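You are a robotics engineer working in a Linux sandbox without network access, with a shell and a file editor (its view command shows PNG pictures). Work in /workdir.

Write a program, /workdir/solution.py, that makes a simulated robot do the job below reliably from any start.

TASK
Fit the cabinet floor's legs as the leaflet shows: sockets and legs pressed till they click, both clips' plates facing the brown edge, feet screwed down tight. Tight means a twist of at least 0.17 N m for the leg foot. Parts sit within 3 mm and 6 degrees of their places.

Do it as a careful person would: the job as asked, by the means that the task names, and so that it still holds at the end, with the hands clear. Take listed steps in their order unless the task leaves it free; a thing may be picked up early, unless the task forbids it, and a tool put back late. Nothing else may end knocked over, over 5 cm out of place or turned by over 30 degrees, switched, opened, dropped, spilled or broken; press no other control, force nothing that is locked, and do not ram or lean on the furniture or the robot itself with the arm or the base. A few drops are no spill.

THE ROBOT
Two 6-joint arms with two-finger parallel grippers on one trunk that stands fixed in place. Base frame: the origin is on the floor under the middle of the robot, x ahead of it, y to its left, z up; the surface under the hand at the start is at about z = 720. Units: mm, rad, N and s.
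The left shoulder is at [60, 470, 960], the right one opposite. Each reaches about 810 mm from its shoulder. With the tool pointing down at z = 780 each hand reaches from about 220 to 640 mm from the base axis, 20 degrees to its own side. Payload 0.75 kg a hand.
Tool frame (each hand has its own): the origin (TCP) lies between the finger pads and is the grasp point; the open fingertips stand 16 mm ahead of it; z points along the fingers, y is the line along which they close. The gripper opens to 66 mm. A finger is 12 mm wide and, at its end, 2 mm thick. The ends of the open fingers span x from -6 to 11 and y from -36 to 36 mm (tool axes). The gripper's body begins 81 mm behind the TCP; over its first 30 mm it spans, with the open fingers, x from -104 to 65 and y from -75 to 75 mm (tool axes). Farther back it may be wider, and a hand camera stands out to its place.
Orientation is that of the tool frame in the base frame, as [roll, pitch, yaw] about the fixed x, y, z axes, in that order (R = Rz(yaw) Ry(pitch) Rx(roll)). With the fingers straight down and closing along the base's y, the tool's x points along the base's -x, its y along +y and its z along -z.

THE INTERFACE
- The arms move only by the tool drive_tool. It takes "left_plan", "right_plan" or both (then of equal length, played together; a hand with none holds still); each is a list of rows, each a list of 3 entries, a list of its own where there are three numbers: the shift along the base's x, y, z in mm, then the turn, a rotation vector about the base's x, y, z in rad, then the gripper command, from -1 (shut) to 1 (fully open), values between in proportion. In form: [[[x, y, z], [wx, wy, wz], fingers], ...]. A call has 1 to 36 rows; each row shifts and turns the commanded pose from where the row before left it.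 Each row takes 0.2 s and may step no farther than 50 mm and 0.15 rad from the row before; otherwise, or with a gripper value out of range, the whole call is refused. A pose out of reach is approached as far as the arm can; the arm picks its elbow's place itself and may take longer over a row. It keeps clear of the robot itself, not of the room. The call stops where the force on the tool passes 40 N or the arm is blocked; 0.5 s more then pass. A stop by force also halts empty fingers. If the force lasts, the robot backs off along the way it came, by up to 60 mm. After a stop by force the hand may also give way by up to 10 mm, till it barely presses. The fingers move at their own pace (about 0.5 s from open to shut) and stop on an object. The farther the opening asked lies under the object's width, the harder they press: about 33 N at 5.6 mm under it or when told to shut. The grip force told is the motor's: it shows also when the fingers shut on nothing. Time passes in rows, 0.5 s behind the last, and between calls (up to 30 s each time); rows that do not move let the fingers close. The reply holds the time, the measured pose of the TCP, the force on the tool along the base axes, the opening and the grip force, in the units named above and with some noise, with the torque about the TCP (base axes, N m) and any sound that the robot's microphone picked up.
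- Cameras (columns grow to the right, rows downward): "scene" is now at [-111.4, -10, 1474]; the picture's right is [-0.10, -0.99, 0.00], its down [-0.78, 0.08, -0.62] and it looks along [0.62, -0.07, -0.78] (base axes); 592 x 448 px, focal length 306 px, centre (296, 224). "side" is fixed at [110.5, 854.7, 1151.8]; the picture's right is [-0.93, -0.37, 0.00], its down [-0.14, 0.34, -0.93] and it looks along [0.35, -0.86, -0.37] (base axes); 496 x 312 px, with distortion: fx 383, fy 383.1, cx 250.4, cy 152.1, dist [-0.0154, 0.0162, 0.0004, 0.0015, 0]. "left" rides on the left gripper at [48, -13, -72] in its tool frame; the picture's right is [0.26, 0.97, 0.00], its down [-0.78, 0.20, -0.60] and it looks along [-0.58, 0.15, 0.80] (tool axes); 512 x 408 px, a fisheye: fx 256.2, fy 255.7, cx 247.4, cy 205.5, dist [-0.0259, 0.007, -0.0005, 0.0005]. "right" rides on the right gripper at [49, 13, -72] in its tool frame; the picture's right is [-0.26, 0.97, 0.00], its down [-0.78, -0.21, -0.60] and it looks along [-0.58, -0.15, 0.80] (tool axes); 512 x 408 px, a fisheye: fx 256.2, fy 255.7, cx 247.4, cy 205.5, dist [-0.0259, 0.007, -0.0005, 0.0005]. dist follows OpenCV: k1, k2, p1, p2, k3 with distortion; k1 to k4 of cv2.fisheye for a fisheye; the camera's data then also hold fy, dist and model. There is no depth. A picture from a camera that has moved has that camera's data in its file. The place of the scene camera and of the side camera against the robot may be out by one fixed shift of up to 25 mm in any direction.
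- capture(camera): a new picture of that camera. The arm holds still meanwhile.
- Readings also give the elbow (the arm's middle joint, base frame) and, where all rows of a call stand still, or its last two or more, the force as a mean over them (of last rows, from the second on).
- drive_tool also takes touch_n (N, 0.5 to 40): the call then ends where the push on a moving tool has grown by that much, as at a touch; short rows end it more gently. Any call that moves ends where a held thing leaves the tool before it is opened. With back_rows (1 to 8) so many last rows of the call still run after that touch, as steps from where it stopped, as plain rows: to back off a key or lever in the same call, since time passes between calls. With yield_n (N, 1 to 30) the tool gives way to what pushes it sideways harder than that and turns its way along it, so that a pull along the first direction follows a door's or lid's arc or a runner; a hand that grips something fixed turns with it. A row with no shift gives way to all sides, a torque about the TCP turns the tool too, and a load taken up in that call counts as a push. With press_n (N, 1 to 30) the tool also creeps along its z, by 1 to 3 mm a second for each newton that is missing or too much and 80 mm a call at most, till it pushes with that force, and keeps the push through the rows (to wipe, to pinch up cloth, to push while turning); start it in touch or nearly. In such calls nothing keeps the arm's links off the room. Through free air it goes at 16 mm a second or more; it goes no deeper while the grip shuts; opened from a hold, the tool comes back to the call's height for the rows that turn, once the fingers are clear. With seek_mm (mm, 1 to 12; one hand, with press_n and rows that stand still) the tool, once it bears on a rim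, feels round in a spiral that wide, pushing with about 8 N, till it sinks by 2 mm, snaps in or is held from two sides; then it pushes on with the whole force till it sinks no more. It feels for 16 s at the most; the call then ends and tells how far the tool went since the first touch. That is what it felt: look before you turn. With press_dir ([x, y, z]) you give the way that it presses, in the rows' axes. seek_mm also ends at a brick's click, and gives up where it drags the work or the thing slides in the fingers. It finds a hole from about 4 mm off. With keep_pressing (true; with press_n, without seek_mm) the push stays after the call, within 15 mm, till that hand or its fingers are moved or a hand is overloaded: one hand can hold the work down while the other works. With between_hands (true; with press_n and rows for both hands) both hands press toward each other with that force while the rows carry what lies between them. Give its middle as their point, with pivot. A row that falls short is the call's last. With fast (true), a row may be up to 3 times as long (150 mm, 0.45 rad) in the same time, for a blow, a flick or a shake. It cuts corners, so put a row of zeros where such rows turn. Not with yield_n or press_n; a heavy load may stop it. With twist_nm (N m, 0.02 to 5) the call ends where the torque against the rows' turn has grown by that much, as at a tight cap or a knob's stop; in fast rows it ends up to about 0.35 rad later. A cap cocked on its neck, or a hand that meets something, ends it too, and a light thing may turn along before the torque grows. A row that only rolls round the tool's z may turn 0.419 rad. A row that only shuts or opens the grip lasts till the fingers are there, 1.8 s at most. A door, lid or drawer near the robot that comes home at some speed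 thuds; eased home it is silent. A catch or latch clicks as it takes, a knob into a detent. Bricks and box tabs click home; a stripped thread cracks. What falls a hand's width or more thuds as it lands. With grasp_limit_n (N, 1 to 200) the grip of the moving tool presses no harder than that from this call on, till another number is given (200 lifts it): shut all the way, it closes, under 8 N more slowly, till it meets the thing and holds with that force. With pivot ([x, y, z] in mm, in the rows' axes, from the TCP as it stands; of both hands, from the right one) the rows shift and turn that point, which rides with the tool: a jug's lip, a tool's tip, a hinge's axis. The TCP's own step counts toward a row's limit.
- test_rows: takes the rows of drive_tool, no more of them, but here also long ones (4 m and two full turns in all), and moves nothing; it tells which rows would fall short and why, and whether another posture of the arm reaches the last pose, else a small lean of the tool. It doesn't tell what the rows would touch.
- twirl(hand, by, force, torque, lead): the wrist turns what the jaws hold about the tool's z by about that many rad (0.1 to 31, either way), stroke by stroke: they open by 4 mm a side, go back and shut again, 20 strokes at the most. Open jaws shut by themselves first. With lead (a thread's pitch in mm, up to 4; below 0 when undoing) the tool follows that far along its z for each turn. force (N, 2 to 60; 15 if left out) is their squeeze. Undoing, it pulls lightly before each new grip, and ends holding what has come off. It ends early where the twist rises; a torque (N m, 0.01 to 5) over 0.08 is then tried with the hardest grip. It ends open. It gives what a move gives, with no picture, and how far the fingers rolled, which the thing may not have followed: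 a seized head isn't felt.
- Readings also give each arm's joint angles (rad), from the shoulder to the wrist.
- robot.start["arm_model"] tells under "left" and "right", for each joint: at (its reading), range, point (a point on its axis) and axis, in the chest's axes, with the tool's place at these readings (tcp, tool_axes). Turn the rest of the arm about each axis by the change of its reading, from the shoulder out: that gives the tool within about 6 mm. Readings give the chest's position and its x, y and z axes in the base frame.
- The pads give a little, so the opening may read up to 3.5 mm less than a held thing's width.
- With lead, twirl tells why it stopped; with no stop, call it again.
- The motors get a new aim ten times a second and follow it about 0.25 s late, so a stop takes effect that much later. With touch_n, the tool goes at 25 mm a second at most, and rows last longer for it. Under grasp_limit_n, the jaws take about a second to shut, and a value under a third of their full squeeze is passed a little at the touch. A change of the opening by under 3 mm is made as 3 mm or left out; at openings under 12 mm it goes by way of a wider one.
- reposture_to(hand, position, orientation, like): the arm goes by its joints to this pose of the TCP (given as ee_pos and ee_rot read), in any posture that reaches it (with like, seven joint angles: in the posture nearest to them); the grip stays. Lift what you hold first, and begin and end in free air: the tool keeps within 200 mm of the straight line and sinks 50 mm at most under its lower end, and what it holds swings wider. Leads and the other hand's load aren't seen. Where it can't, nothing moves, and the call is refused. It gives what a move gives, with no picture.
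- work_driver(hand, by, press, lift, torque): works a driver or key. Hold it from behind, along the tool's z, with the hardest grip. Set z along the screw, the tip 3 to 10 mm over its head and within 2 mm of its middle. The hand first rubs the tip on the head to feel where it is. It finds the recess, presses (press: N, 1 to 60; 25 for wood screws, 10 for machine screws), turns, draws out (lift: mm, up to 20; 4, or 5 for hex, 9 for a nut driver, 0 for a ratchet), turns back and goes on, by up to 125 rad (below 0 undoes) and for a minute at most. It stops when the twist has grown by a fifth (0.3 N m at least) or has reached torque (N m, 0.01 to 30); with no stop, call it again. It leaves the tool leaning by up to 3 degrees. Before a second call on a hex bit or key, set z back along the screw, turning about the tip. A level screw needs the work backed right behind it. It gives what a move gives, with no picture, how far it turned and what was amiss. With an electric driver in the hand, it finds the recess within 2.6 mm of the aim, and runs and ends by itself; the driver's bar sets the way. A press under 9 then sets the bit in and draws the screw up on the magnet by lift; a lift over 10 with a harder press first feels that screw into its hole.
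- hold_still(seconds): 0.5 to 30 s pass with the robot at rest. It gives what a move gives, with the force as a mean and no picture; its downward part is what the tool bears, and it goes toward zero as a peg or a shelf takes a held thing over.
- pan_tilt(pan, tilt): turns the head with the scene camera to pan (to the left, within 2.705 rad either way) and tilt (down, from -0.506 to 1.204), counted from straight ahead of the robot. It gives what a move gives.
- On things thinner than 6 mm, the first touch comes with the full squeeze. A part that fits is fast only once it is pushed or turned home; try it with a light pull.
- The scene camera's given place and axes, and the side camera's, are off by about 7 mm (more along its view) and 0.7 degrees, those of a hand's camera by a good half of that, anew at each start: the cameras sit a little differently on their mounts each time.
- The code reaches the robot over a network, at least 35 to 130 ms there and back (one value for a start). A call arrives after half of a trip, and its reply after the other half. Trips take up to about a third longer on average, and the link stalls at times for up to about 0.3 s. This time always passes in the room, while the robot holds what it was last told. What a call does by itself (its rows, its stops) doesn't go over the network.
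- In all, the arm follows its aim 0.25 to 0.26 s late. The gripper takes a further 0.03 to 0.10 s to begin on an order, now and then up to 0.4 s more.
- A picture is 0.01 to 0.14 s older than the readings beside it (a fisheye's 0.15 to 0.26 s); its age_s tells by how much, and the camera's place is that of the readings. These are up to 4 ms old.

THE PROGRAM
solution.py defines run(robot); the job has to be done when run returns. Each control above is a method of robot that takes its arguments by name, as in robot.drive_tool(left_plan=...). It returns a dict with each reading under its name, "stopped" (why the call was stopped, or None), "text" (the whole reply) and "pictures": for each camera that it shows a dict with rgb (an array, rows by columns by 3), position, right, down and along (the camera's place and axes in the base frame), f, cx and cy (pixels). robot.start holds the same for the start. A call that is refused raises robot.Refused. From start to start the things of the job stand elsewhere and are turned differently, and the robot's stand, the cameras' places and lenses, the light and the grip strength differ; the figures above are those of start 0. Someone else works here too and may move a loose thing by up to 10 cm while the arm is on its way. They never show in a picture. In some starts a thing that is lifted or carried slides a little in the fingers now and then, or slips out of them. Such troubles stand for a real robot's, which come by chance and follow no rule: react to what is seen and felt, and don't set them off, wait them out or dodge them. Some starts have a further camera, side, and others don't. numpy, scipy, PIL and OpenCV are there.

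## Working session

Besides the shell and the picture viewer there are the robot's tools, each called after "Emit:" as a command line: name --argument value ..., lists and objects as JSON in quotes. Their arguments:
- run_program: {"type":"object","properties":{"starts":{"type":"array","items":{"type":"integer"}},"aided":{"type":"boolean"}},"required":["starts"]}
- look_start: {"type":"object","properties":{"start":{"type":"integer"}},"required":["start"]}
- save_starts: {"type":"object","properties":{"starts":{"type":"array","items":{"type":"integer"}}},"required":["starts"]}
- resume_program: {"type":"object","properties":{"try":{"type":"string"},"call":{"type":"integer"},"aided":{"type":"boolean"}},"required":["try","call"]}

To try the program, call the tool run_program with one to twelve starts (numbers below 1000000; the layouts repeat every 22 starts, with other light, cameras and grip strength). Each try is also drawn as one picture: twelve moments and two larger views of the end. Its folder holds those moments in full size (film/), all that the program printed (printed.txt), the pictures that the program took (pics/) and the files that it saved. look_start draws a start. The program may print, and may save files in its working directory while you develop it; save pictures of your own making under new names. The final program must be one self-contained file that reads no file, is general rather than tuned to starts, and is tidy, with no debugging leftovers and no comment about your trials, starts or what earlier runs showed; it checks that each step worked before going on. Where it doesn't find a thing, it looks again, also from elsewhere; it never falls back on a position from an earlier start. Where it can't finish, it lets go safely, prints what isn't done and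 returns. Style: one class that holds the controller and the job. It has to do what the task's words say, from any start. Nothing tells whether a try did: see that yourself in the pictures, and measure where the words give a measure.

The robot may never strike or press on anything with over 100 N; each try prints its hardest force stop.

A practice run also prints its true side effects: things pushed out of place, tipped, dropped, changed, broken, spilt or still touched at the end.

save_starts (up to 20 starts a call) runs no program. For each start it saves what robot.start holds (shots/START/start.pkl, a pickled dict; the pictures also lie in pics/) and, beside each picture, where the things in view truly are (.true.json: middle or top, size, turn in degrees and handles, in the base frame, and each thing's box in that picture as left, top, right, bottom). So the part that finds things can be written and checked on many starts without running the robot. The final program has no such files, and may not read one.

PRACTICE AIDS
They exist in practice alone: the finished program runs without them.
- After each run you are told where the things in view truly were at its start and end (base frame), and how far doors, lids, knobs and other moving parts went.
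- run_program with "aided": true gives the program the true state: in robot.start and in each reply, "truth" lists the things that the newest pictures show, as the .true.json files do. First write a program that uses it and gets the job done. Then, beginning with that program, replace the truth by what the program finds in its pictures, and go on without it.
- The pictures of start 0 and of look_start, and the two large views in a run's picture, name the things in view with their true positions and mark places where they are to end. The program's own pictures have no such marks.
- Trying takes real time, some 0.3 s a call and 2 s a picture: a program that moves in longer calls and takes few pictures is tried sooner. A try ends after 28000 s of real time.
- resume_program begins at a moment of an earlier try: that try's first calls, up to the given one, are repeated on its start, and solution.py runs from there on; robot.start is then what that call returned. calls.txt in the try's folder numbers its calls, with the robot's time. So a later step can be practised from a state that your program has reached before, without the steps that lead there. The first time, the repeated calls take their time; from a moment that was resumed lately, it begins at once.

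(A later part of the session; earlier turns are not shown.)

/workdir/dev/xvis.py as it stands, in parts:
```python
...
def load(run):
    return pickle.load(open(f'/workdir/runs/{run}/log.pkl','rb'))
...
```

```bash
cd /workdir; cat dev/xvis.py; cat dev/cal4.py; cat dev/fing.py; cat dev/e5.py
```

```text
exec(open('/workdir/dev/xbase.py').read())
from scipy.optimize import least_squares
class Cam:
    def __init__(s,pic):
        s.rgb=pic['rgb']; s.p=np.array(pic['position'],float)
        M=np.column_stack([pic['right'],pic['down'],pic['along']]); u,_,vt=np.linalg.svd(M); s.R=u@vt
        s.f=np.array([pic['f'],pic.get('fy',pic['f'])]); s.c=np.array([pic['cx'],pic['cy']])
        s.fish=pic.get('model')=='fisheye'; s.k=np.array(pic.get('dist',[0,0,0,0]),float)
    def proj(s,P,p=None,R=None):
        X=(np.asarray(P,float)-(s.p if p is None else p))@(s.R if R is None else R)
        r=np.hypot(X[...,0],X[...,1])+1e-9
        if s.fish:
            t=np.arctan2(r,X[...,2]); t2=t*t; k=s.k
            d=t*(1+t2*(k[0]+t2*(k[1]+t2*(k[2]+t2*k[3]))))
        else: d=r/np.maximum(X[...,2],1e-3)
        return X[...,:2]*(d/r)[...,None]*s.f+s.c
    def ray(s,uv):
        m=(np.asarray(uv,float)-s.c)/s.f; d=np.linalg.norm(m,axis=-1)+1e-9
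        if s.fish:
            t=d.copy(); k=s.k
            for _ in range(6):
                t2=t*t; t=d/(1+t2*(k[0]+t2*(k[1]+t2*(k[2]+t2*k[3]))))
        else: t=np.arctan(d)
        v=np.concatenate([m*(np.sin(t)/d)[...,None],np.cos(t)[...,None]],-1)
        return v@s.R.T
    def hit(s,uv,z):
        d=s.ray(uv); return s.p+d*((z-s.p[2])/d[...,2])[...,None]
def load(run):
    return pickle.load(open(f'/workdir/runs/{run}/log.pkl','rb'))
def samp(img,uv):
    sh=uv.shape[:-1]; u=uv.reshape(-1,sh[-1],2).astype(np.float32) if len(sh)>1 else uv[None].astype(np.float32)
    o=cv2.remap(img,u[...,0],u[...,1],cv2.INTER_LINEAR,borderMode=cv2.BORDER_REPLICATE)
    return o.reshape(sh+img.shape[2:])
def floor_model(hx=115.,hy=190.,ox=70.,oy=140.,sp=16.,r=5.):
    P=[];T=[];K=[]
    for k,(a,b) in enumerate((((-hx,hy),(-hx,-hy)),((-hx,-hy),(hx,-hy)),((hx,-hy),(hx,hy)),((hx,hy),(-hx,hy)))):
        a=np.array(a);b=np.array(b); n=int(np.linalg.norm(b-a)/6); d=unit(b-a)
        for t in (np.arange(n)+.5)/n: P.append([*(a+(b-a)*t),0]); T.append([d[1],-d[0],0]); K.append(k)
    k=4
    for a in (-1,1):
        for b in (1,-1):
            for c in (-1,1):
                for t in np.arange(12)*np.pi/6:
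                    d=np.array([np.cos(t),np.sin(t),0]); P.append(np.array([a*ox,b*oy+c*sp,0])+r*d); T.append(-d); K.append(k)
                k+=1
    return np.array(P),np.array(T),np.array(K)
def normals(cam,P,N,p,R):
    t=np.cross(N,[0,0,1.]); u=cam.proj(P,p,R); a=cam.proj(P+.3*t,p,R)-u; b=cam.proj(P+.3*N,p,R)-u
    n=np.c_[a[:,1],-a[:,0]]; n/=np.linalg.norm(n,axis=1)[:,None]+1e-9; n*=np.sign((n*b).sum(1))[:,None]
    return u,n
def fit_floor(cam,org,p,R,geom={},reaches=(18,10,5,3,2)):
    P,N,K=floor_model(**geom); P=P+org
    B=cv2.GaussianBlur(cam.rgb[...,2].astype(np.float32),(0,0),0.6)
    p0,R0=p.copy(),R.copy()
    for reach in reaches:
        u,n=normals(cam,P,N,p,R)
        ok=(np.linalg.norm(u-cam.c,axis=1)<265)&(u>4).all(1)&(u<[507,403]).all(1)
        if reach>6: ok&=K<4
        s=np.arange(-reach-2,reach+2.01,.5)
        v=samp(B,u[:,None]+s[None,:,None]*n[:,None])
        g=v[:,:-4]-v[:,4:]; g2=g*(v[:,:-4]>0.55*np.percentile(v[ok].max(1),75))
        g2=g2*np.where(K[:,None]<4,v[:,4:]>0.28*v[:,:-4],1)
        j=np.clip(g2.argmax(1),1,g.shape[1]-2); i=np.arange(len(P))
        a,b,c=g[i,j-1],g[i,j],g[i,j+1]
        off=s[2:-2][j]+.5*np.clip(.5*(a-c)/np.minimum(a-2*b+c,-1e-3),-1,1)
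        ok&=(g2[i,j]>20)&(b>=a)&(b>=c)
        tgt=u+off[:,None]*n
        def res(x):
            e=((cam.proj(P[ok],p0+x[:3],rv(x[3:]/200)@R0)-tgt[ok])*n[ok]).sum(1)
            return np.r_[e,x/40]
        x=least_squares(res,np.r_[p-p0,lg(R@R0.T)*200],loss='cauchy',f_scale=max(.4,reach/6))
        p,R=p0+x.x[:3],rv(x.x[3:]/200)@R0; e=x.fun[:-6]
    good=np.abs(e)<1; idx=np.where(ok)[0][good]
    cov=np.linalg.inv(x.jac.T@x.jac)*.3**2
    return p,R,dict(idx=idx,tgt=tgt[idx],n=n[idx],rms=np.sqrt(np.mean(e[good]**2)),K=K[idx],sd=np.sqrt(np.diag(cov)))
exec(open('/workdir/dev/xvis.py').read())
out=pickle.load(open('/workdir/tmp/cal3.pkl','rb'))
CP={'left':np.array([48.8,-13,-72.1]),'right':np.array([48.8,13,-72.1])}
def CR(h):
    s=1 if h=='left' else -1
    M=np.array([[0.2560*s,-0.7760,-0.5765],[0.9667,0.2055*s,0.1527*s],[0,-0.5963,0.8028]]); u,_,vt=np.linalg.svd(M); return u@vt
def grav(h,q):
    p,R,O,A=fk(h,q,True)
    ms=[(0.8,(O[1]+O[2])/2,2),(0.7,(O[2]+O[3])/2,3),(0.8,O[3]+R[:,2]*85+R[:,0]*(-5),6)]
    return np.array([sum(np.cross(c-O[j],[0,0,-9.81*m])@A[j]/1000 for m,c,n in ms if j<n) for j in range(6)])
def fit(D,h,names):
    sizes=dict(off=6,mount=6,sag=6,play=6,base=6,gain=6,dirn=6,sin=12)
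    sd=dict(off=np.full(6,.03),mount=np.r_[[4]*3,[.01]*3],sag=np.full(6,.02),play=np.full(6,.02),base=np.r_[[3]*3,[.01]*3],gain=np.full(6,.02),dirn=np.full(6,.01),sin=np.full(12,.01))
    S=np.concatenate([sd[n] for n in names])
    def un(x):
        x=x*S;o={n:np.zeros(sizes[n]) for n in sizes};k=0
        for n in names:o[n]=x[k:k+sizes[n]];k+=sizes[n]
        return o
    def res(x,raw=False):
        o=un(x);e=[]
        for d in D:
            q=d['q'];g=d['g']
            p,R=fk(h,q+o['off']+o['sag']*g+o['play']*np.tanh(g/.05)+o['gain']*(q-[0,.3,1.3,0,1.3,0])+o['dirn']*d['dir']+o['sin'][:6]*np.sin(2*q)+o['sin'][6:]*np.cos(2*q))
            B=rv(o['base'][3:]); p=SH[h]+B@(p-SH[h])+o['base'][:3]; R=B@R
            pc=p+R@(CP[h]+o['mount'][:3]);Rc=R@rv(o['mount'][3:])@CR(h)
            e.append(np.r_[pc-d['p'],lg(Rc@d['R'].T)*200])
        e=np.array(e)
        return e if raw else np.r_[e.ravel(),x]
    s=least_squares(res,np.zeros(len(S)),loss='soft_l1'); e=res(s.x,True)
    return un(s.x),e
if __name__=='__main__':
  for run in ('003_start0','003_start2','003_start4'):
    L=load(run)
    for h in ('left','right'):
        D=[d for d in out if d['run']==run and d['h']==h and d['nh']>=3]
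        for d in D:
            cam=d['cam']; Rt=cam.R@CR(h).T; pt=cam.p-Rt@CP[h]
            d['q']=joints(d['r'],h); d['g']=grav(h,d['q'])
            prev=[o for n,k,o in L[:d['i']-2] if 'left_ee_pos' in o][-1]
            d['dir']=np.tanh((d['q']-joints(prev,h))/.03)
        print(run,h,len(D))
        for names in (['off','mount'],['off','mount','sag'],['off','mount','sag','play'],['off','mount','sag','play','dirn'],['off','mount','sag','play','base','gain']):
            o,e=fit(D,h,names); print('   ',names[2:],np.sqrt((e**2).mean(0)))
            if len(names)==5:
                for n in names: print('        ',n,np.degrees(o[n]) if n!='mount' else np.r_[o[n][:3],np.degrees(o[n][3:])])
exec(open('/workdir/dev/cal4.py').read().split("def grav(")[0])
def lines(g,w):
    x0,x1,zt,dy,th,sfar,sx,sy,ky=g; P=[];T=[];O=[]
    for s in (1,-1):
        y=w/2+dy
        for a,b,o,n in (((x0,y,zt),(x1,y,zt),(0,0,1),4),((x0,y,zt),(x0-sfar*45,y+ky*45,zt-45),(-1,-1,0),12),((x1,y+th,zt),(x1+sx*35,y+th+sy*35,zt-35),(1,1,0),12)):
            a=np.array(a)*[1,s,1];b=np.array(b)*[1,s,1]
            for t in np.linspace(.15,.85,n) if n==4 else np.linspace(.06,1,n): P.append(a+(b-a)*t);T.append(unit(b-a));O.append(np.array(o)*[1,s,1])
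    return np.array(P),np.array(T),np.array(O)
def meas(cam,P,T,O,p,R,reach):
    u=cam.proj(P,p,R); a=cam.proj(P+.3*T,p,R)-u; b=cam.proj(P+.3*O,p,R)-u
    n=np.c_[a[:,1],-a[:,0]]; n/=np.linalg.norm(n,axis=1)[:,None]; n*=np.sign((n*b).sum(1))[:,None]
    B=cv2.GaussianBlur(cam.rgb.astype(np.float32).mean(2),(0,0),.6); s=np.arange(-reach-2,reach+2.01,.5)
    v=samp(B,u[:,None]+s[None,:,None]*n[:,None]); g=v[:,4:]-v[:,:-4]; g2=g*(v[:,:-4]<110)
    j=np.clip(g2.argmax(1),1,g.shape[1]-2); i=np.arange(len(P)); a,b,c=g[i,j-1],g[i,j],g[i,j+1]
    off=s[2:-2][j]+.5*np.clip(.5*(a-c)/np.minimum(a-2*b+c,-1e-3),-1,1)
    return u+off[:,None]*n,n,(g2[i,j]>35)&(b>=a)&(b>=c)
sets=[]
for st in (0,2,4,8):
    L=load(f'006_start{st}')
    for h in ('left','right'):
        ii=[i for i,(n,k,o) in enumerate(L) if n=='capture' and k['camera']==h][:4]
        sets.append((st,h,[(Cam(L[i][2]['pictures'][h]),L[i-1][2][h+'_opening']) for i in ii]))
print([w for c,w in sets[0][2]])
g0=np.array([-4,6,16,1,1,.3,.15,.35,0]); x=np.r_[g0,np.zeros(6*len(sets))]
def pose(k,x): h=sets[k][1]; y=x[9+6*k:15+6*k]; return CP[h]+y[:3],rv(y[3:]/100)@CR(h)
for reach in (25,20,12,6,3,2):
    M=[[meas(c,*lines(x[:9],w),*pose(k,x),reach) for c,w in S[2]] for k,S in enumerate(sets)]
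    def res(x):
        e=[]
        for k,S in enumerate(sets):
            for (c,w),(t,n,ok) in zip(S[2],M[k]): e.append(((c.proj(lines(x[:9],w)[0],*pose(k,x))-t)*n).sum(1)[ok])
        return np.r_[np.concatenate(e),(x[9:].reshape(-1,6)/[10,10,10,2,2,2]).ravel(),(x[2]-16)*10]
    s=least_squares(res,x,loss='cauchy',f_scale=max(.4,reach/6),max_nfev=12); x=s.x; print(reach,x[:9],np.median(np.abs(s.fun)),np.mean(np.abs(s.fun)<1))
for k,S in enumerate(sets): print(S[:2],x[9+6*k:12+6*k],np.degrees(x[12+6*k:15+6*k]/100))
print(x[:9].round(3).tolist())
ims=[]
for k in (0,1,2,5):
    c,w=sets[k][2][0]; im=cv2.resize(c.rgb[90:290,130:370,::-1],None,fx=3,fy=3,interpolation=cv2.INTER_CUBIC)
    for u in c.proj(lines(x[:9],w)[0],*pose(k,x)): cv2.circle(im,(int((u[0]-130+.5)*3),int((u[1]-90+.5)*3)),1,(0,0,255),-1)
    ims.append(im)
cv2.imwrite('/workdir/tmp/a.png',np.hstack(ims[:2]))
PLAY=np.radians([0.13,0.72,0.30,0.18,0.36,0.28])
def sag(h,q):
    p,R,O,A=fk(h,q,True); hd=np.array([np.cos(q[0]),np.sin(q[0]),0])
    e,w,t=(O[2]-O[1])@hd,(O[3]-O[1])@hd,(O[3]+R[:,2]*85-O[1])@hd
    g1=9.81e-3*(0.8*e/2+0.7*(e+w)/2+0.8*t); g2=9.81e-3*(0.7*(w-e)/2+0.8*(t-e))
    return np.array([0,g1/370,g2/420,0,0,0])
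class S:
    def __init__(s,x,h): s.x=x; s.h=h; s.lag=np.zeros(6); s.read()
    def read(s): s.q=ik(s.h,*s.x.pose(s.h))
    def follow(s,path,still=1,eps=np.radians(.04)):
        h=s.h; lag=s.lag.copy(); c0=s.q-sag(h,s.q)+lag; p0,R0=fk(h,c0); prev=s.q.copy(); rows=[]; q0=s.q
        for q in path:
            d=q-prev; m=np.abs(d)>eps; lag=np.where(m,np.sign(d)*PLAY,lag); prev=np.where(m,q,prev)
            c=prev-sag(h,q)+lag; p,R=fk(h,c); rows.append([(p-p0).tolist(),lg(R@R0.T).tolist(),s.x.g[h]]); p0,R0=p,R
        rows+=[[[0,0,0],[0,0,0],s.x.g[h]]]*still
        for i in range(0,len(rows),36): o=s.x.call('drive_tool',**{h+'_plan':rows[i:i+36]})
        s.read(); raw=c-(s.q-sag(h,s.q))
        moved=(np.abs(s.q-q0)>np.radians(.25))&(np.sign(s.q-q0)==np.sign(lag))
        s.lag=np.where(moved,lag,np.clip(raw,-PLAY,PLAY)); return o
    def go(s,p,R,its=1,tag='',still=1):
        qt=ik(s.h,p,R); p0,R0=fk(s.h,s.q); out=[]
        n=int(max(1,np.ceil(np.linalg.norm(p-p0)/22),np.ceil(np.abs(qt-s.q).max()/.06),np.ceil(np.linalg.norm(lg(R@R0.T))/.08)))
        path=[s.q+(qt-s.q)*k/n for k in range(1,n+1)]
        for i in range(its):
            s.follow(path,still); path=[qt]; out.append((s.x.pose(s.h)[0]-p,np.degrees(s.q-qt)))
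        return out
def run(robot):
    x=X(robot); rng=np.random.default_rng(3); res=[]
    fl=np.array([t for t in robot.start['truth'] if t['name']=='cabinet floor'][0]['centre'])
    try:
        A={h:S(x,h) for h in ('left','right')}
        A['right'].go(np.array([300,-450,1000.]),DOWN)
        for h,sg in (('left',1),('right',-1)):
            a=A[h]; P=np.array([fl[0]-60,fl[1]+sg*110,815.]); R=Rz(-sg*.3)@DOWN
            a.go(P+[0,0,80],R); a.go(P,R)
            for g in (1,.5,0,-.5,-1,1):
                x.g[h]=g; x.call('drive_tool',**{h+'_plan':[[[0,0,0],[0,0,0],g]]*4}); x.cap(h)
            a.read()
            if h=='left':
                for k in range(10): res.append(a.go(P+[30,30,30]+rng.uniform(-1,1,3)*(30 if k%2 else 6),R,its=4,still=k//5))
            a.go(np.array([300,450*sg,1000.]),DOWN)
        # right camera looks at left gripper
        for P,R in (([380,120,900],DOWN),):
            A['right'].go(np.array([380,-130,960.]),Rz(np.pi/2)@Ry(-.75)@DOWN)
            for yaw in (0,-.8,-1.57,-2.3,.8):
                A['left'].go(np.array(P,float),Rz(yaw)@R); x.call('hold_still',seconds=.5); x.cap('right'); x.cap('side')
    finally:
        pickle.dump(res,open('rec.pkl','wb')); x.save()
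```

View /workdir/start0/pics/000_scene.png

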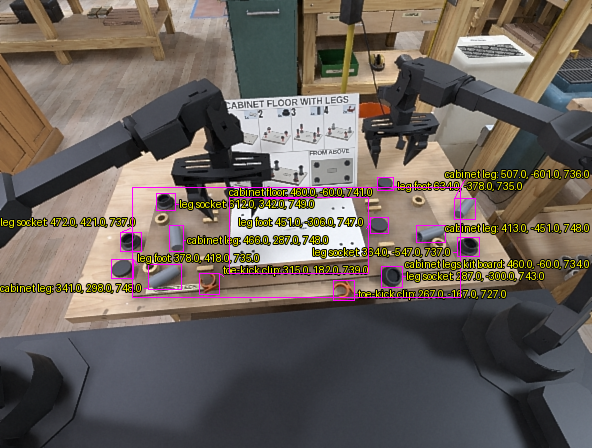

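```bash
cd /workdir; ls runs/002_start0 runs/002_start0/pics runs/007_start0/pics; python3 - <<'E'
import json,glob
for s in range(20):
    f=f'shots/{s}/pics/000_scene.true.json'
    try: d=json.load(open(f))
    except Exception as e: print(s,e,glob.glob(f'shots/{s}/pics/*')); continue
    if s==0: print(json.dumps(d)[:1500])
E
```

```text
runs/002_start0:
calls.txt
film
film.png
log.pkl
pics
printed.txt
solution.py

runs/002_start0/pics:
000_left.json
000_left.png
000_right.json
000_right.png
000_scene.json
000_scene.png
000_side.json
000_side.png
005_left.json
005_left.png
009_scene.json
009_scene.png
011_left.json
011_left.png
013_left.json
013_left.png
015_left.json
015_left.png
018_left.json
018_left.png
020_left.json
020_left.png
022_left.json
022_left.png
024_left.json
024_left.png
027_left.json
027_left.png
029_left.json
029_left.png
031_left.json
031_left.png
033_left.json
033_left.png

runs/007_start0/pics:
000_left.json
000_left.png
000_right.json
000_right.png
000_scene.json
000_scene.png
000_side.json
000_side.png
{"time_s": 0.0, "things": [{"name": "toe-kick clip", "centre": [315.0, 182.0, 739.0], "size": [40.0, 42.0, 15.0], "yaw": -64.0, "tilt": 0, "foot_top_z": [732.0, 747.0], "box": [199, 273, 219, 294]}, {"name": "toe-kick clip", "centre": [267.0, -167.0, 727.0], "size": [40.0, 42.0, 15.0], "yaw": 21.0, "tilt": 0, "foot_top_z": [720.0, 735.0], "box": [333, 280, 354, 300]}, {"name": "leg socket", "centre": [612.0, 342.0, 749.0], "size": [55.0, 55.0, 35.0], "yaw": 64.0, "tilt": 0, "foot_top_z": [732.0, 767.0], "box": [156, 193, 175, 210]}, {"name": "cabinet leg", "centre": [341.0, 298.0, 748.0], "size": [31.0, 31.0, 75.0], "yaw": -57.0, "tilt": 90, "foot_top_z": [732.0, 763.0], "box": [148, 264, 181, 289]}, {"name": "leg foot", "centre": [378.0, 418.0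, 735.0], "size": [49.0, 49.0, 31.0], "yaw": -96.0, "tilt": 0, "foot_top_z": [720.0, 751.0], "box": [111, 259, 133, 278]}, {"name": "leg socket", "centre": [287.0, -300.0, 743.0], "size": [55.0, 55.0, 35.0], "yaw": 0.0, "tilt": 22, "foot_top_z": [717.0, 770.0], "box": [381, 266, 402, 287]}, {"name": "cabinet leg", "centre": [413.0, -451.0, 748.0], "size": [31.0, 31.0, 75.0], "yaw": 105.0, "tilt": 90, "foot_top_z": [732.0, 763.0], "box": [416, 225, 445, 242]}, {"name": "leg foot", "centre": [634.0, -378.0, 735.0], "size": [49.0, 49.0, 31.0], "yaw": 40.0, "tilt": 0, "foot_top_z": [720.0, 751.0], "box": [377, 177, 393, 190]}, {"name": "leg socket", "centre": [472.0, 421.0, 737.0], "size": [55.0, 55.0, 35.0], "yaw": 3.0, "tilt": 0, "foot_to
```

```bash
cd /workdir; cat dev/e1.py; cat dev/mont.py; cat dev/plot.py; ls pics tmp
```

```text
def run(robot):
    x=X(robot)
    try:
        o=x.go('left',[300,250,950],DOWN); print(o['text']); print(o.keys(), o['pictures'].keys())
        for i in range(2):
            o=x.call('drive_tool',left_plan=[[[0,0,0],[0,0,0],1]]); print(x.pose('left')[0])
        o=x.call('drive_tool',left_plan=[[[10,0,0],[0,0,0],1]]); print(x.pose('left')[0])
        o=x.cap('left'); print(o['text'], o.keys())
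        x.go('right',[300,-450,1000],DOWN)
        o=x.call('pan_tilt',pan=-0.1,tilt=0.9); print(o['text'])
        x.cap('scene')
        # leaflet
        R=Ry(-0.35)@DOWN
        for p in ([560,30,960],[600,10,930],[560,-40,890]):
            x.go('left',p,R); x.cap('left')
        x.go('left',[430,100,900],DOWN); x.cap('left')
        x.go('left',[400,60,820],DOWN); x.cap('left')
        x.go('left',[350,182,810],DOWN); x.cap('left')
        x.go('left',[380,298,820],DOWN); x.cap('left')
        x.go('left',[400,418,820],DOWN); x.cap('left')
        x.go('left',[490,421,820],DOWN); x.cap('left')
        x.go('left',[490,421,820],DOWN,g=-1); x.cap('left')
        x.go('left',[490,421,900],DOWN,g=0); x.cap('left')
    finally:
        x.save()
import sys,cv2,numpy as np
# usage: mont.py out scale cols [crop=x0,y0,x1,y1] [rot] files...
a=sys.argv[1:]; out=a[0]; sc=float(a[1]); cols=int(a[2]); a=a[3:]; crop=None; rot=False
if a[0].startswith('crop='): crop=[int(v) for v in a[0][5:].split(',')]; a=a[1:]
if a[0]=='rot': rot=True; a=a[1:]
ims=[]
for f in a:
    im=cv2.imread(f)
    if crop: im=im[crop[1]:crop[3],crop[0]:crop[2]]
    if rot: im=im[::-1,::-1]
    im=cv2.resize(im,None,fx=sc,fy=sc,interpolation=cv2.INTER_CUBIC)
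    cv2.putText(im,f.split('/')[-1][:-4],(4,14),0,0.5,(0,255,255),1)
    ims.append(im)
h=max(i.shape[0] for i in ims); w=max(i.shape[1] for i in ims)
ims=[cv2.copyMakeBorder(i,0,h-i.shape[0],0,w-i.shape[1],0) for i in ims]
while len(ims)%cols: ims.append(np.zeros_like(ims[0]))
cv2.imwrite(out,np.vstack([np.hstack(ims[i:i+cols]) for i in range(0,len(ims),cols)]))
import numpy as np,cv2
def plot(series,w=500,h=300,title='',dots=True):
    im=np.full((h,w,3),255,np.uint8); X=np.concatenate([np.asarray(s[0],float) for s in series]); Y=np.concatenate([np.asarray(s[1],float) for s in series])
    x0,x1,y0,y1=X.min(),X.max()+1e-9,Y.min(),Y.max()+1e-9
    f=lambda x,y:(int(45+(x-x0)/(x1-x0)*(w-55)),int(h-20-(y-y0)/(y1-y0)*(h-40)))
    for t in np.linspace(0,1,5):
        y=y0+t*(y1-y0);x=x0+t*(x1-x0);cv2.line(im,f(x0,y),f(x1,y),(225,)*3);cv2.line(im,f(x,y0),f(x,y1),(225,)*3)
        cv2.putText(im,f'{y:.3g}',(0,f(x0,y)[1]+4),0,.38,(0,0,0));cv2.putText(im,f'{x:.3g}',(f(x,y0)[0]-14,h-5),0,.38,(0,0,0))
    for k,s in enumerate(series):
        c=[(200,0,0),(0,0,220),(0,150,0),(0,140,255),(160,0,160),(90,90,90)][k%6]; P=[f(a,b) for a,b in zip(*s)]
        for a,b in zip(P,P[1:]): cv2.line(im,a,b,c,1,16)
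        if dots:
            for a in P: cv2.circle(im,a,2,c,-1)
    cv2.putText(im,title,(50,14),0,.5,(0,0,0)); return im
def grid(ims,cols,out):
    ims=list(ims)
    while len(ims)%cols: ims.append(np.zeros_like(ims[0]))
    cv2.imwrite(out,np.vstack([np.hstack(ims[i:i+cols]) for i in range(0,len(ims),cols)]))
pics:

tmp:
a.png
b.png
c.png
cal.pkl
cal2.pkl
cal3.pkl
d.png
g0.png
g1.png
g2.png
g3.png
```

```bash
cd /workdir; P=runs/002_start0/pics; python3 dev/mont.py tmp/a.png 1.3 3 $P/015_left.png $P/020_left.png $P/022_left.png $P/024_left.png $P/027_left.png $P/029_left.png; python3 - <<'E'
import json,glob
for s in range(20):
    T={}
    for f in glob.glob(f'shots/{s}/pics/*.true.json'):
        for t in json.load(open(f))['things']: T[(t['name'],tuple(t['centre']))]=t
    fl=[t for t in T.values() if t['name']=='cabinet floor'][0]
    out=[]
    for nm,ch in (('leg socket','S'),('cabinet leg','L'),('toe-kick clip','C'),('leg foot','F')):
        out.append(ch+' '+' '.join('(%d,%d,%d t%d)'%(*t['centre'],t['tilt']) for t in T.values() if t['name']==nm))
    print(s,fl['centre'][:2],' | '.join(out))
E
```

```text
0 [460.0, -60.0] S (612,342,749 t0) (287,-300,743 t22) (472,421,737 t0) (364,-547,737 t0) | L (341,298,748 t90) (413,-451,748 t90) (466,287,748 t90) (507,-601,736 t90) | C (315,182,739 t0) (267,-167,727 t0) | F (378,418,735 t0) (634,-378,735 t0) (590,215,747 t0) (451,-306,747 t0)
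1 [460.0, 40.0] S (330,320,750 t3) (465,-431,737 t0) (497,279,749 t25) (531,-285,749 t0) | L (562,500,743 t78) (538,-447,736 t90) (308,408,748 t90) (292,-374,746 t72) | C (334,497,734 t17) (427,-193,739 t0) | F (420,494,735 t0) (341,-302,747 t0) (388,405,747 t0) (425,-267,747 t0)
2 [510.0, -10.0] S (496,244,749 t0) (365,-250,749 t0) (377,240,749 t25) (580,-262,751 t0) | L (501,315,748 t90) (465,-243,748 t90) (647,244,748 t90) (618,-499,736 t90) | C (377,473,727 t0) (692,-287,734 t19) | F (353,324,747 t0) (349,-468,735 t0) (576,452,737 t50) (645,-412,747 t0)
3 [510.0, 40.0] S (480,296,749 t0) (373,-273,749 t0) (704,398,737 t25) (595,-215,751 t0) | L (326,111,736 t90) (387,-428,742 t100) (380,380,748 t90) (650,-396,748 t90) | C (503,530,727 t0) (456,-260,739 t0) | F (588,541,735 t0) (332,-199,737 t50) (381,509,735 t0) (657,-285,747 t0)
4 [460.0, 40.0] S (424,337,749 t0) (422,-385,749 t0) (545,295,751 t0) (643,-230,741 t34) | L (613,427,748 t90) (307,-392,748 t90) (576,364,748 t90) (389,-277,748 t90) | C (636,295,736 t24) (498,-261,739 t0) | F (547,496,735 t0) (612,-425,735 t0) (302,479,747 t0) (526,-398,747 t0)
5 [510.0, 90.0] S (329,438,737 t25) (359,-181,749 t0) (666,399,743 t23) (471,-165,749 t25) | L (365,128,748 t90) (365,-321,748 t90) (596,581,736 t90) (365,-246,748 t90) | C (540,416,739 t0) (701,-186,727 t0) | F (473,331,747 t0) (425,-397,735 t0) (680,492,735 t0) (688,-298,737 t50)
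6 [510.0, 40.0] S (324,363,737 t29) (431,-315,749 t0) (583,381,749 t0) (394,-443,737 t0) | L (480,442,748 t90) (329,-366,742 t106) (662,503,743 t78) (457,-464,736 t90) | C (468,286,739 t0) (344,-63,735 t24) | F (372,468,747 t0) (508,-222,747 t0) (513,525,735 t0) (616,-440,735 t0)
7 [460.0, 40.0] S (422,405,749 t0) (297,-417,738 t5) (527,348,749 t0) (524,-255,749 t25) | L (605,414,748 t90) (306,-220,748 t90) (309,220,748 t90) (615,-328,748 t90) | C (557,500,727 t0) (597,-435,727 t0) | F (354,529,735 t0) (464,-433,735 t0) (335,394,747 t0) (639,-222,737 t50)
8 [460.0, -60.0] S (327,376,749 t0) (323,-521,738 t1) (363,245,749 t0) (533,-322,751 t0) | L (637,325,736 t90) (305,-307,748 t90) (582,430,736 t90) (566,-490,748 t90) | C (442,213,739 t0) (459,-407,739 t0) | F (406,330,748 t5) (586,-553,735 t0) (545,281,747 t0) (695,-328,735 t180)
9 [510.0, -60.0] S (356,409,737 t0) (347,-340,742 t37) (582,293,749 t0) (530,-534,737 t0) | L (427,421,736 t90) (481,-355,748 t90) (514,198,748 t90) (662,-320,748 t90) | C (356,298,739 t0) (540,-318,739 t0) | F (485,277,747 t0) (643,-454,747 t0) (600,395,735 t0) (377,-538,735 t0)
10 [510.0, 40.0] S (340,202,743 t32) (562,-406,742 t37) (429,394,749 t0) (331,-247,737 t25) | L (391,600,736 t90) (642,-184,748 t90) (702,377,736 t90) (665,-282,748 t90) | C (514,284,739 t0) (448,-282,739 t0) | F (429,519,735 t0) (455,-358,748 t6) (634,502,737 t50) (361,-432,735 t0)
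11 [460.0, -60.0] S (301,-64,749 t0) (433,-304,749 t0) (545,195,751 t0) (521,-410,749 t0) | L (462,284,748 t90) (310,-531,736 t90) (303,441,736 t90) (325,-402,748 t90) | C (477,173,739 t0) (375,-538,727 t0) | F (280,286,737 t50) (657,-469,737 t50) (619,312,747 t0) (640,-394,735 t0)
12 [510.0, -10.0] S (694,241,738 t3) (533,-496,737 t0) (387,333,749 t0) (603,-318,749 t0) | L (518,227,748 t90) (638,-475,742 t79) (630,373,748 t90) (419,-504,736 t90) | C (378,249,739 t0) (385,-299,739 t0) | F (336,144,735 t0) (378,-428,747 t0) (500,462,735 t0) (652,-393,747 t0)
13 [460.0, 90.0] S (640,367,738 t6) (298,-324,743 t29) (448,431,749 t0) (297,-226,743 t22) | L (595,439,748 t90) (600,-389,736 t90) (398,574,736 t90) (442,-170,748 t90) | C (282,250,734 t19) (640,-183,734 t16) | F (280,382,737 t50) (428,-271,747 t0) (610,568,735 t0) (570,-207,747 t0)
14 [460.0, 40.0] S (375,295,751 t0) (304,-247,743 t22) (308,508,737 t0) (440,-287,749 t0) | L (520,539,736 t90) (537,-296,748 t90) (402,408,748 t90) (533,-439,736 t90) | C (299,359,740 t27) (453,-209,739 t0) | F (691,344,735 t180) (408,-366,748 t3) (407,513,735 t0) (333,-432,735 t0)
15 [460.0, 40.0] S (305,339,749 t0) (375,-215,751 t0) (545,295,751 t0) (510,-323,749 t0) | L (619,452,748 t90) (608,-224,748 t90) (581,513,736 t90) (389,-479,736 t90) | C (568,371,739 t0) (388,-285,739 t0) | F (299,503,735 t0) (592,-450,735 t0) (409,492,735 t0) (497,-440,735 t0)
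16 [510.0, 40.0] S (425,295,751 t0) (506,-204,749 t0) (683,404,742 t37) (697,-279,737 t25) | L (356,415,748 t90) (494,-274,748 t90) (589,503,736 t90) (361,-254,748 t90) | C (553,330,739 t0) (339,-145,735 t23) | F (420,493,735 t0) (337,-323,735 t0) (657,499,735 t0) (632,-383,747 t0)
17 [510.0, -60.0] S (358,277,749 t0) (381,-542,737 t0) (595,195,751 t0) (525,-399,749 t0) | L (438,413,742 t80) (346,-255,748 t90) (386,403,743 t78) (646,-375,748 t90) | C (485,275,739 t0) (532,-540,727 t0) | F (689,277,735 t0) (355,-328,747 t0) (609,300,747 t0) (649,-449,747 t0)
18 [510.0, -10.0] S (338,263,742 t37) (466,-373,749 t0) (357,430,739 t5) (671,-437,743 t22) | L (459,312,748 t90) (399,-351,748 t90) (585,300,748 t90) (318,-275,739 t107) | C (642,323,739 t0) (337,-432,735 t21) | F (473,419,747 t0) (543,-498,735 t0) (657,407,747 t0) (425,-498,735 t0)
19 [510.0, 90.0] S (681,435,742 t37) (339,59,738 t7) (474,396,749 t0) (547,-152,750 t3) | L (397,449,748 t90) (618,-399,736 t90) (378,552,743 t78) (453,-396,736 t90) | C (336,367,735 t19) (663,-237,739 t0) | F (515,562,735 t0) (362,-346,747 t0) (605,551,735 t0) (430,-239,747 t0)
```

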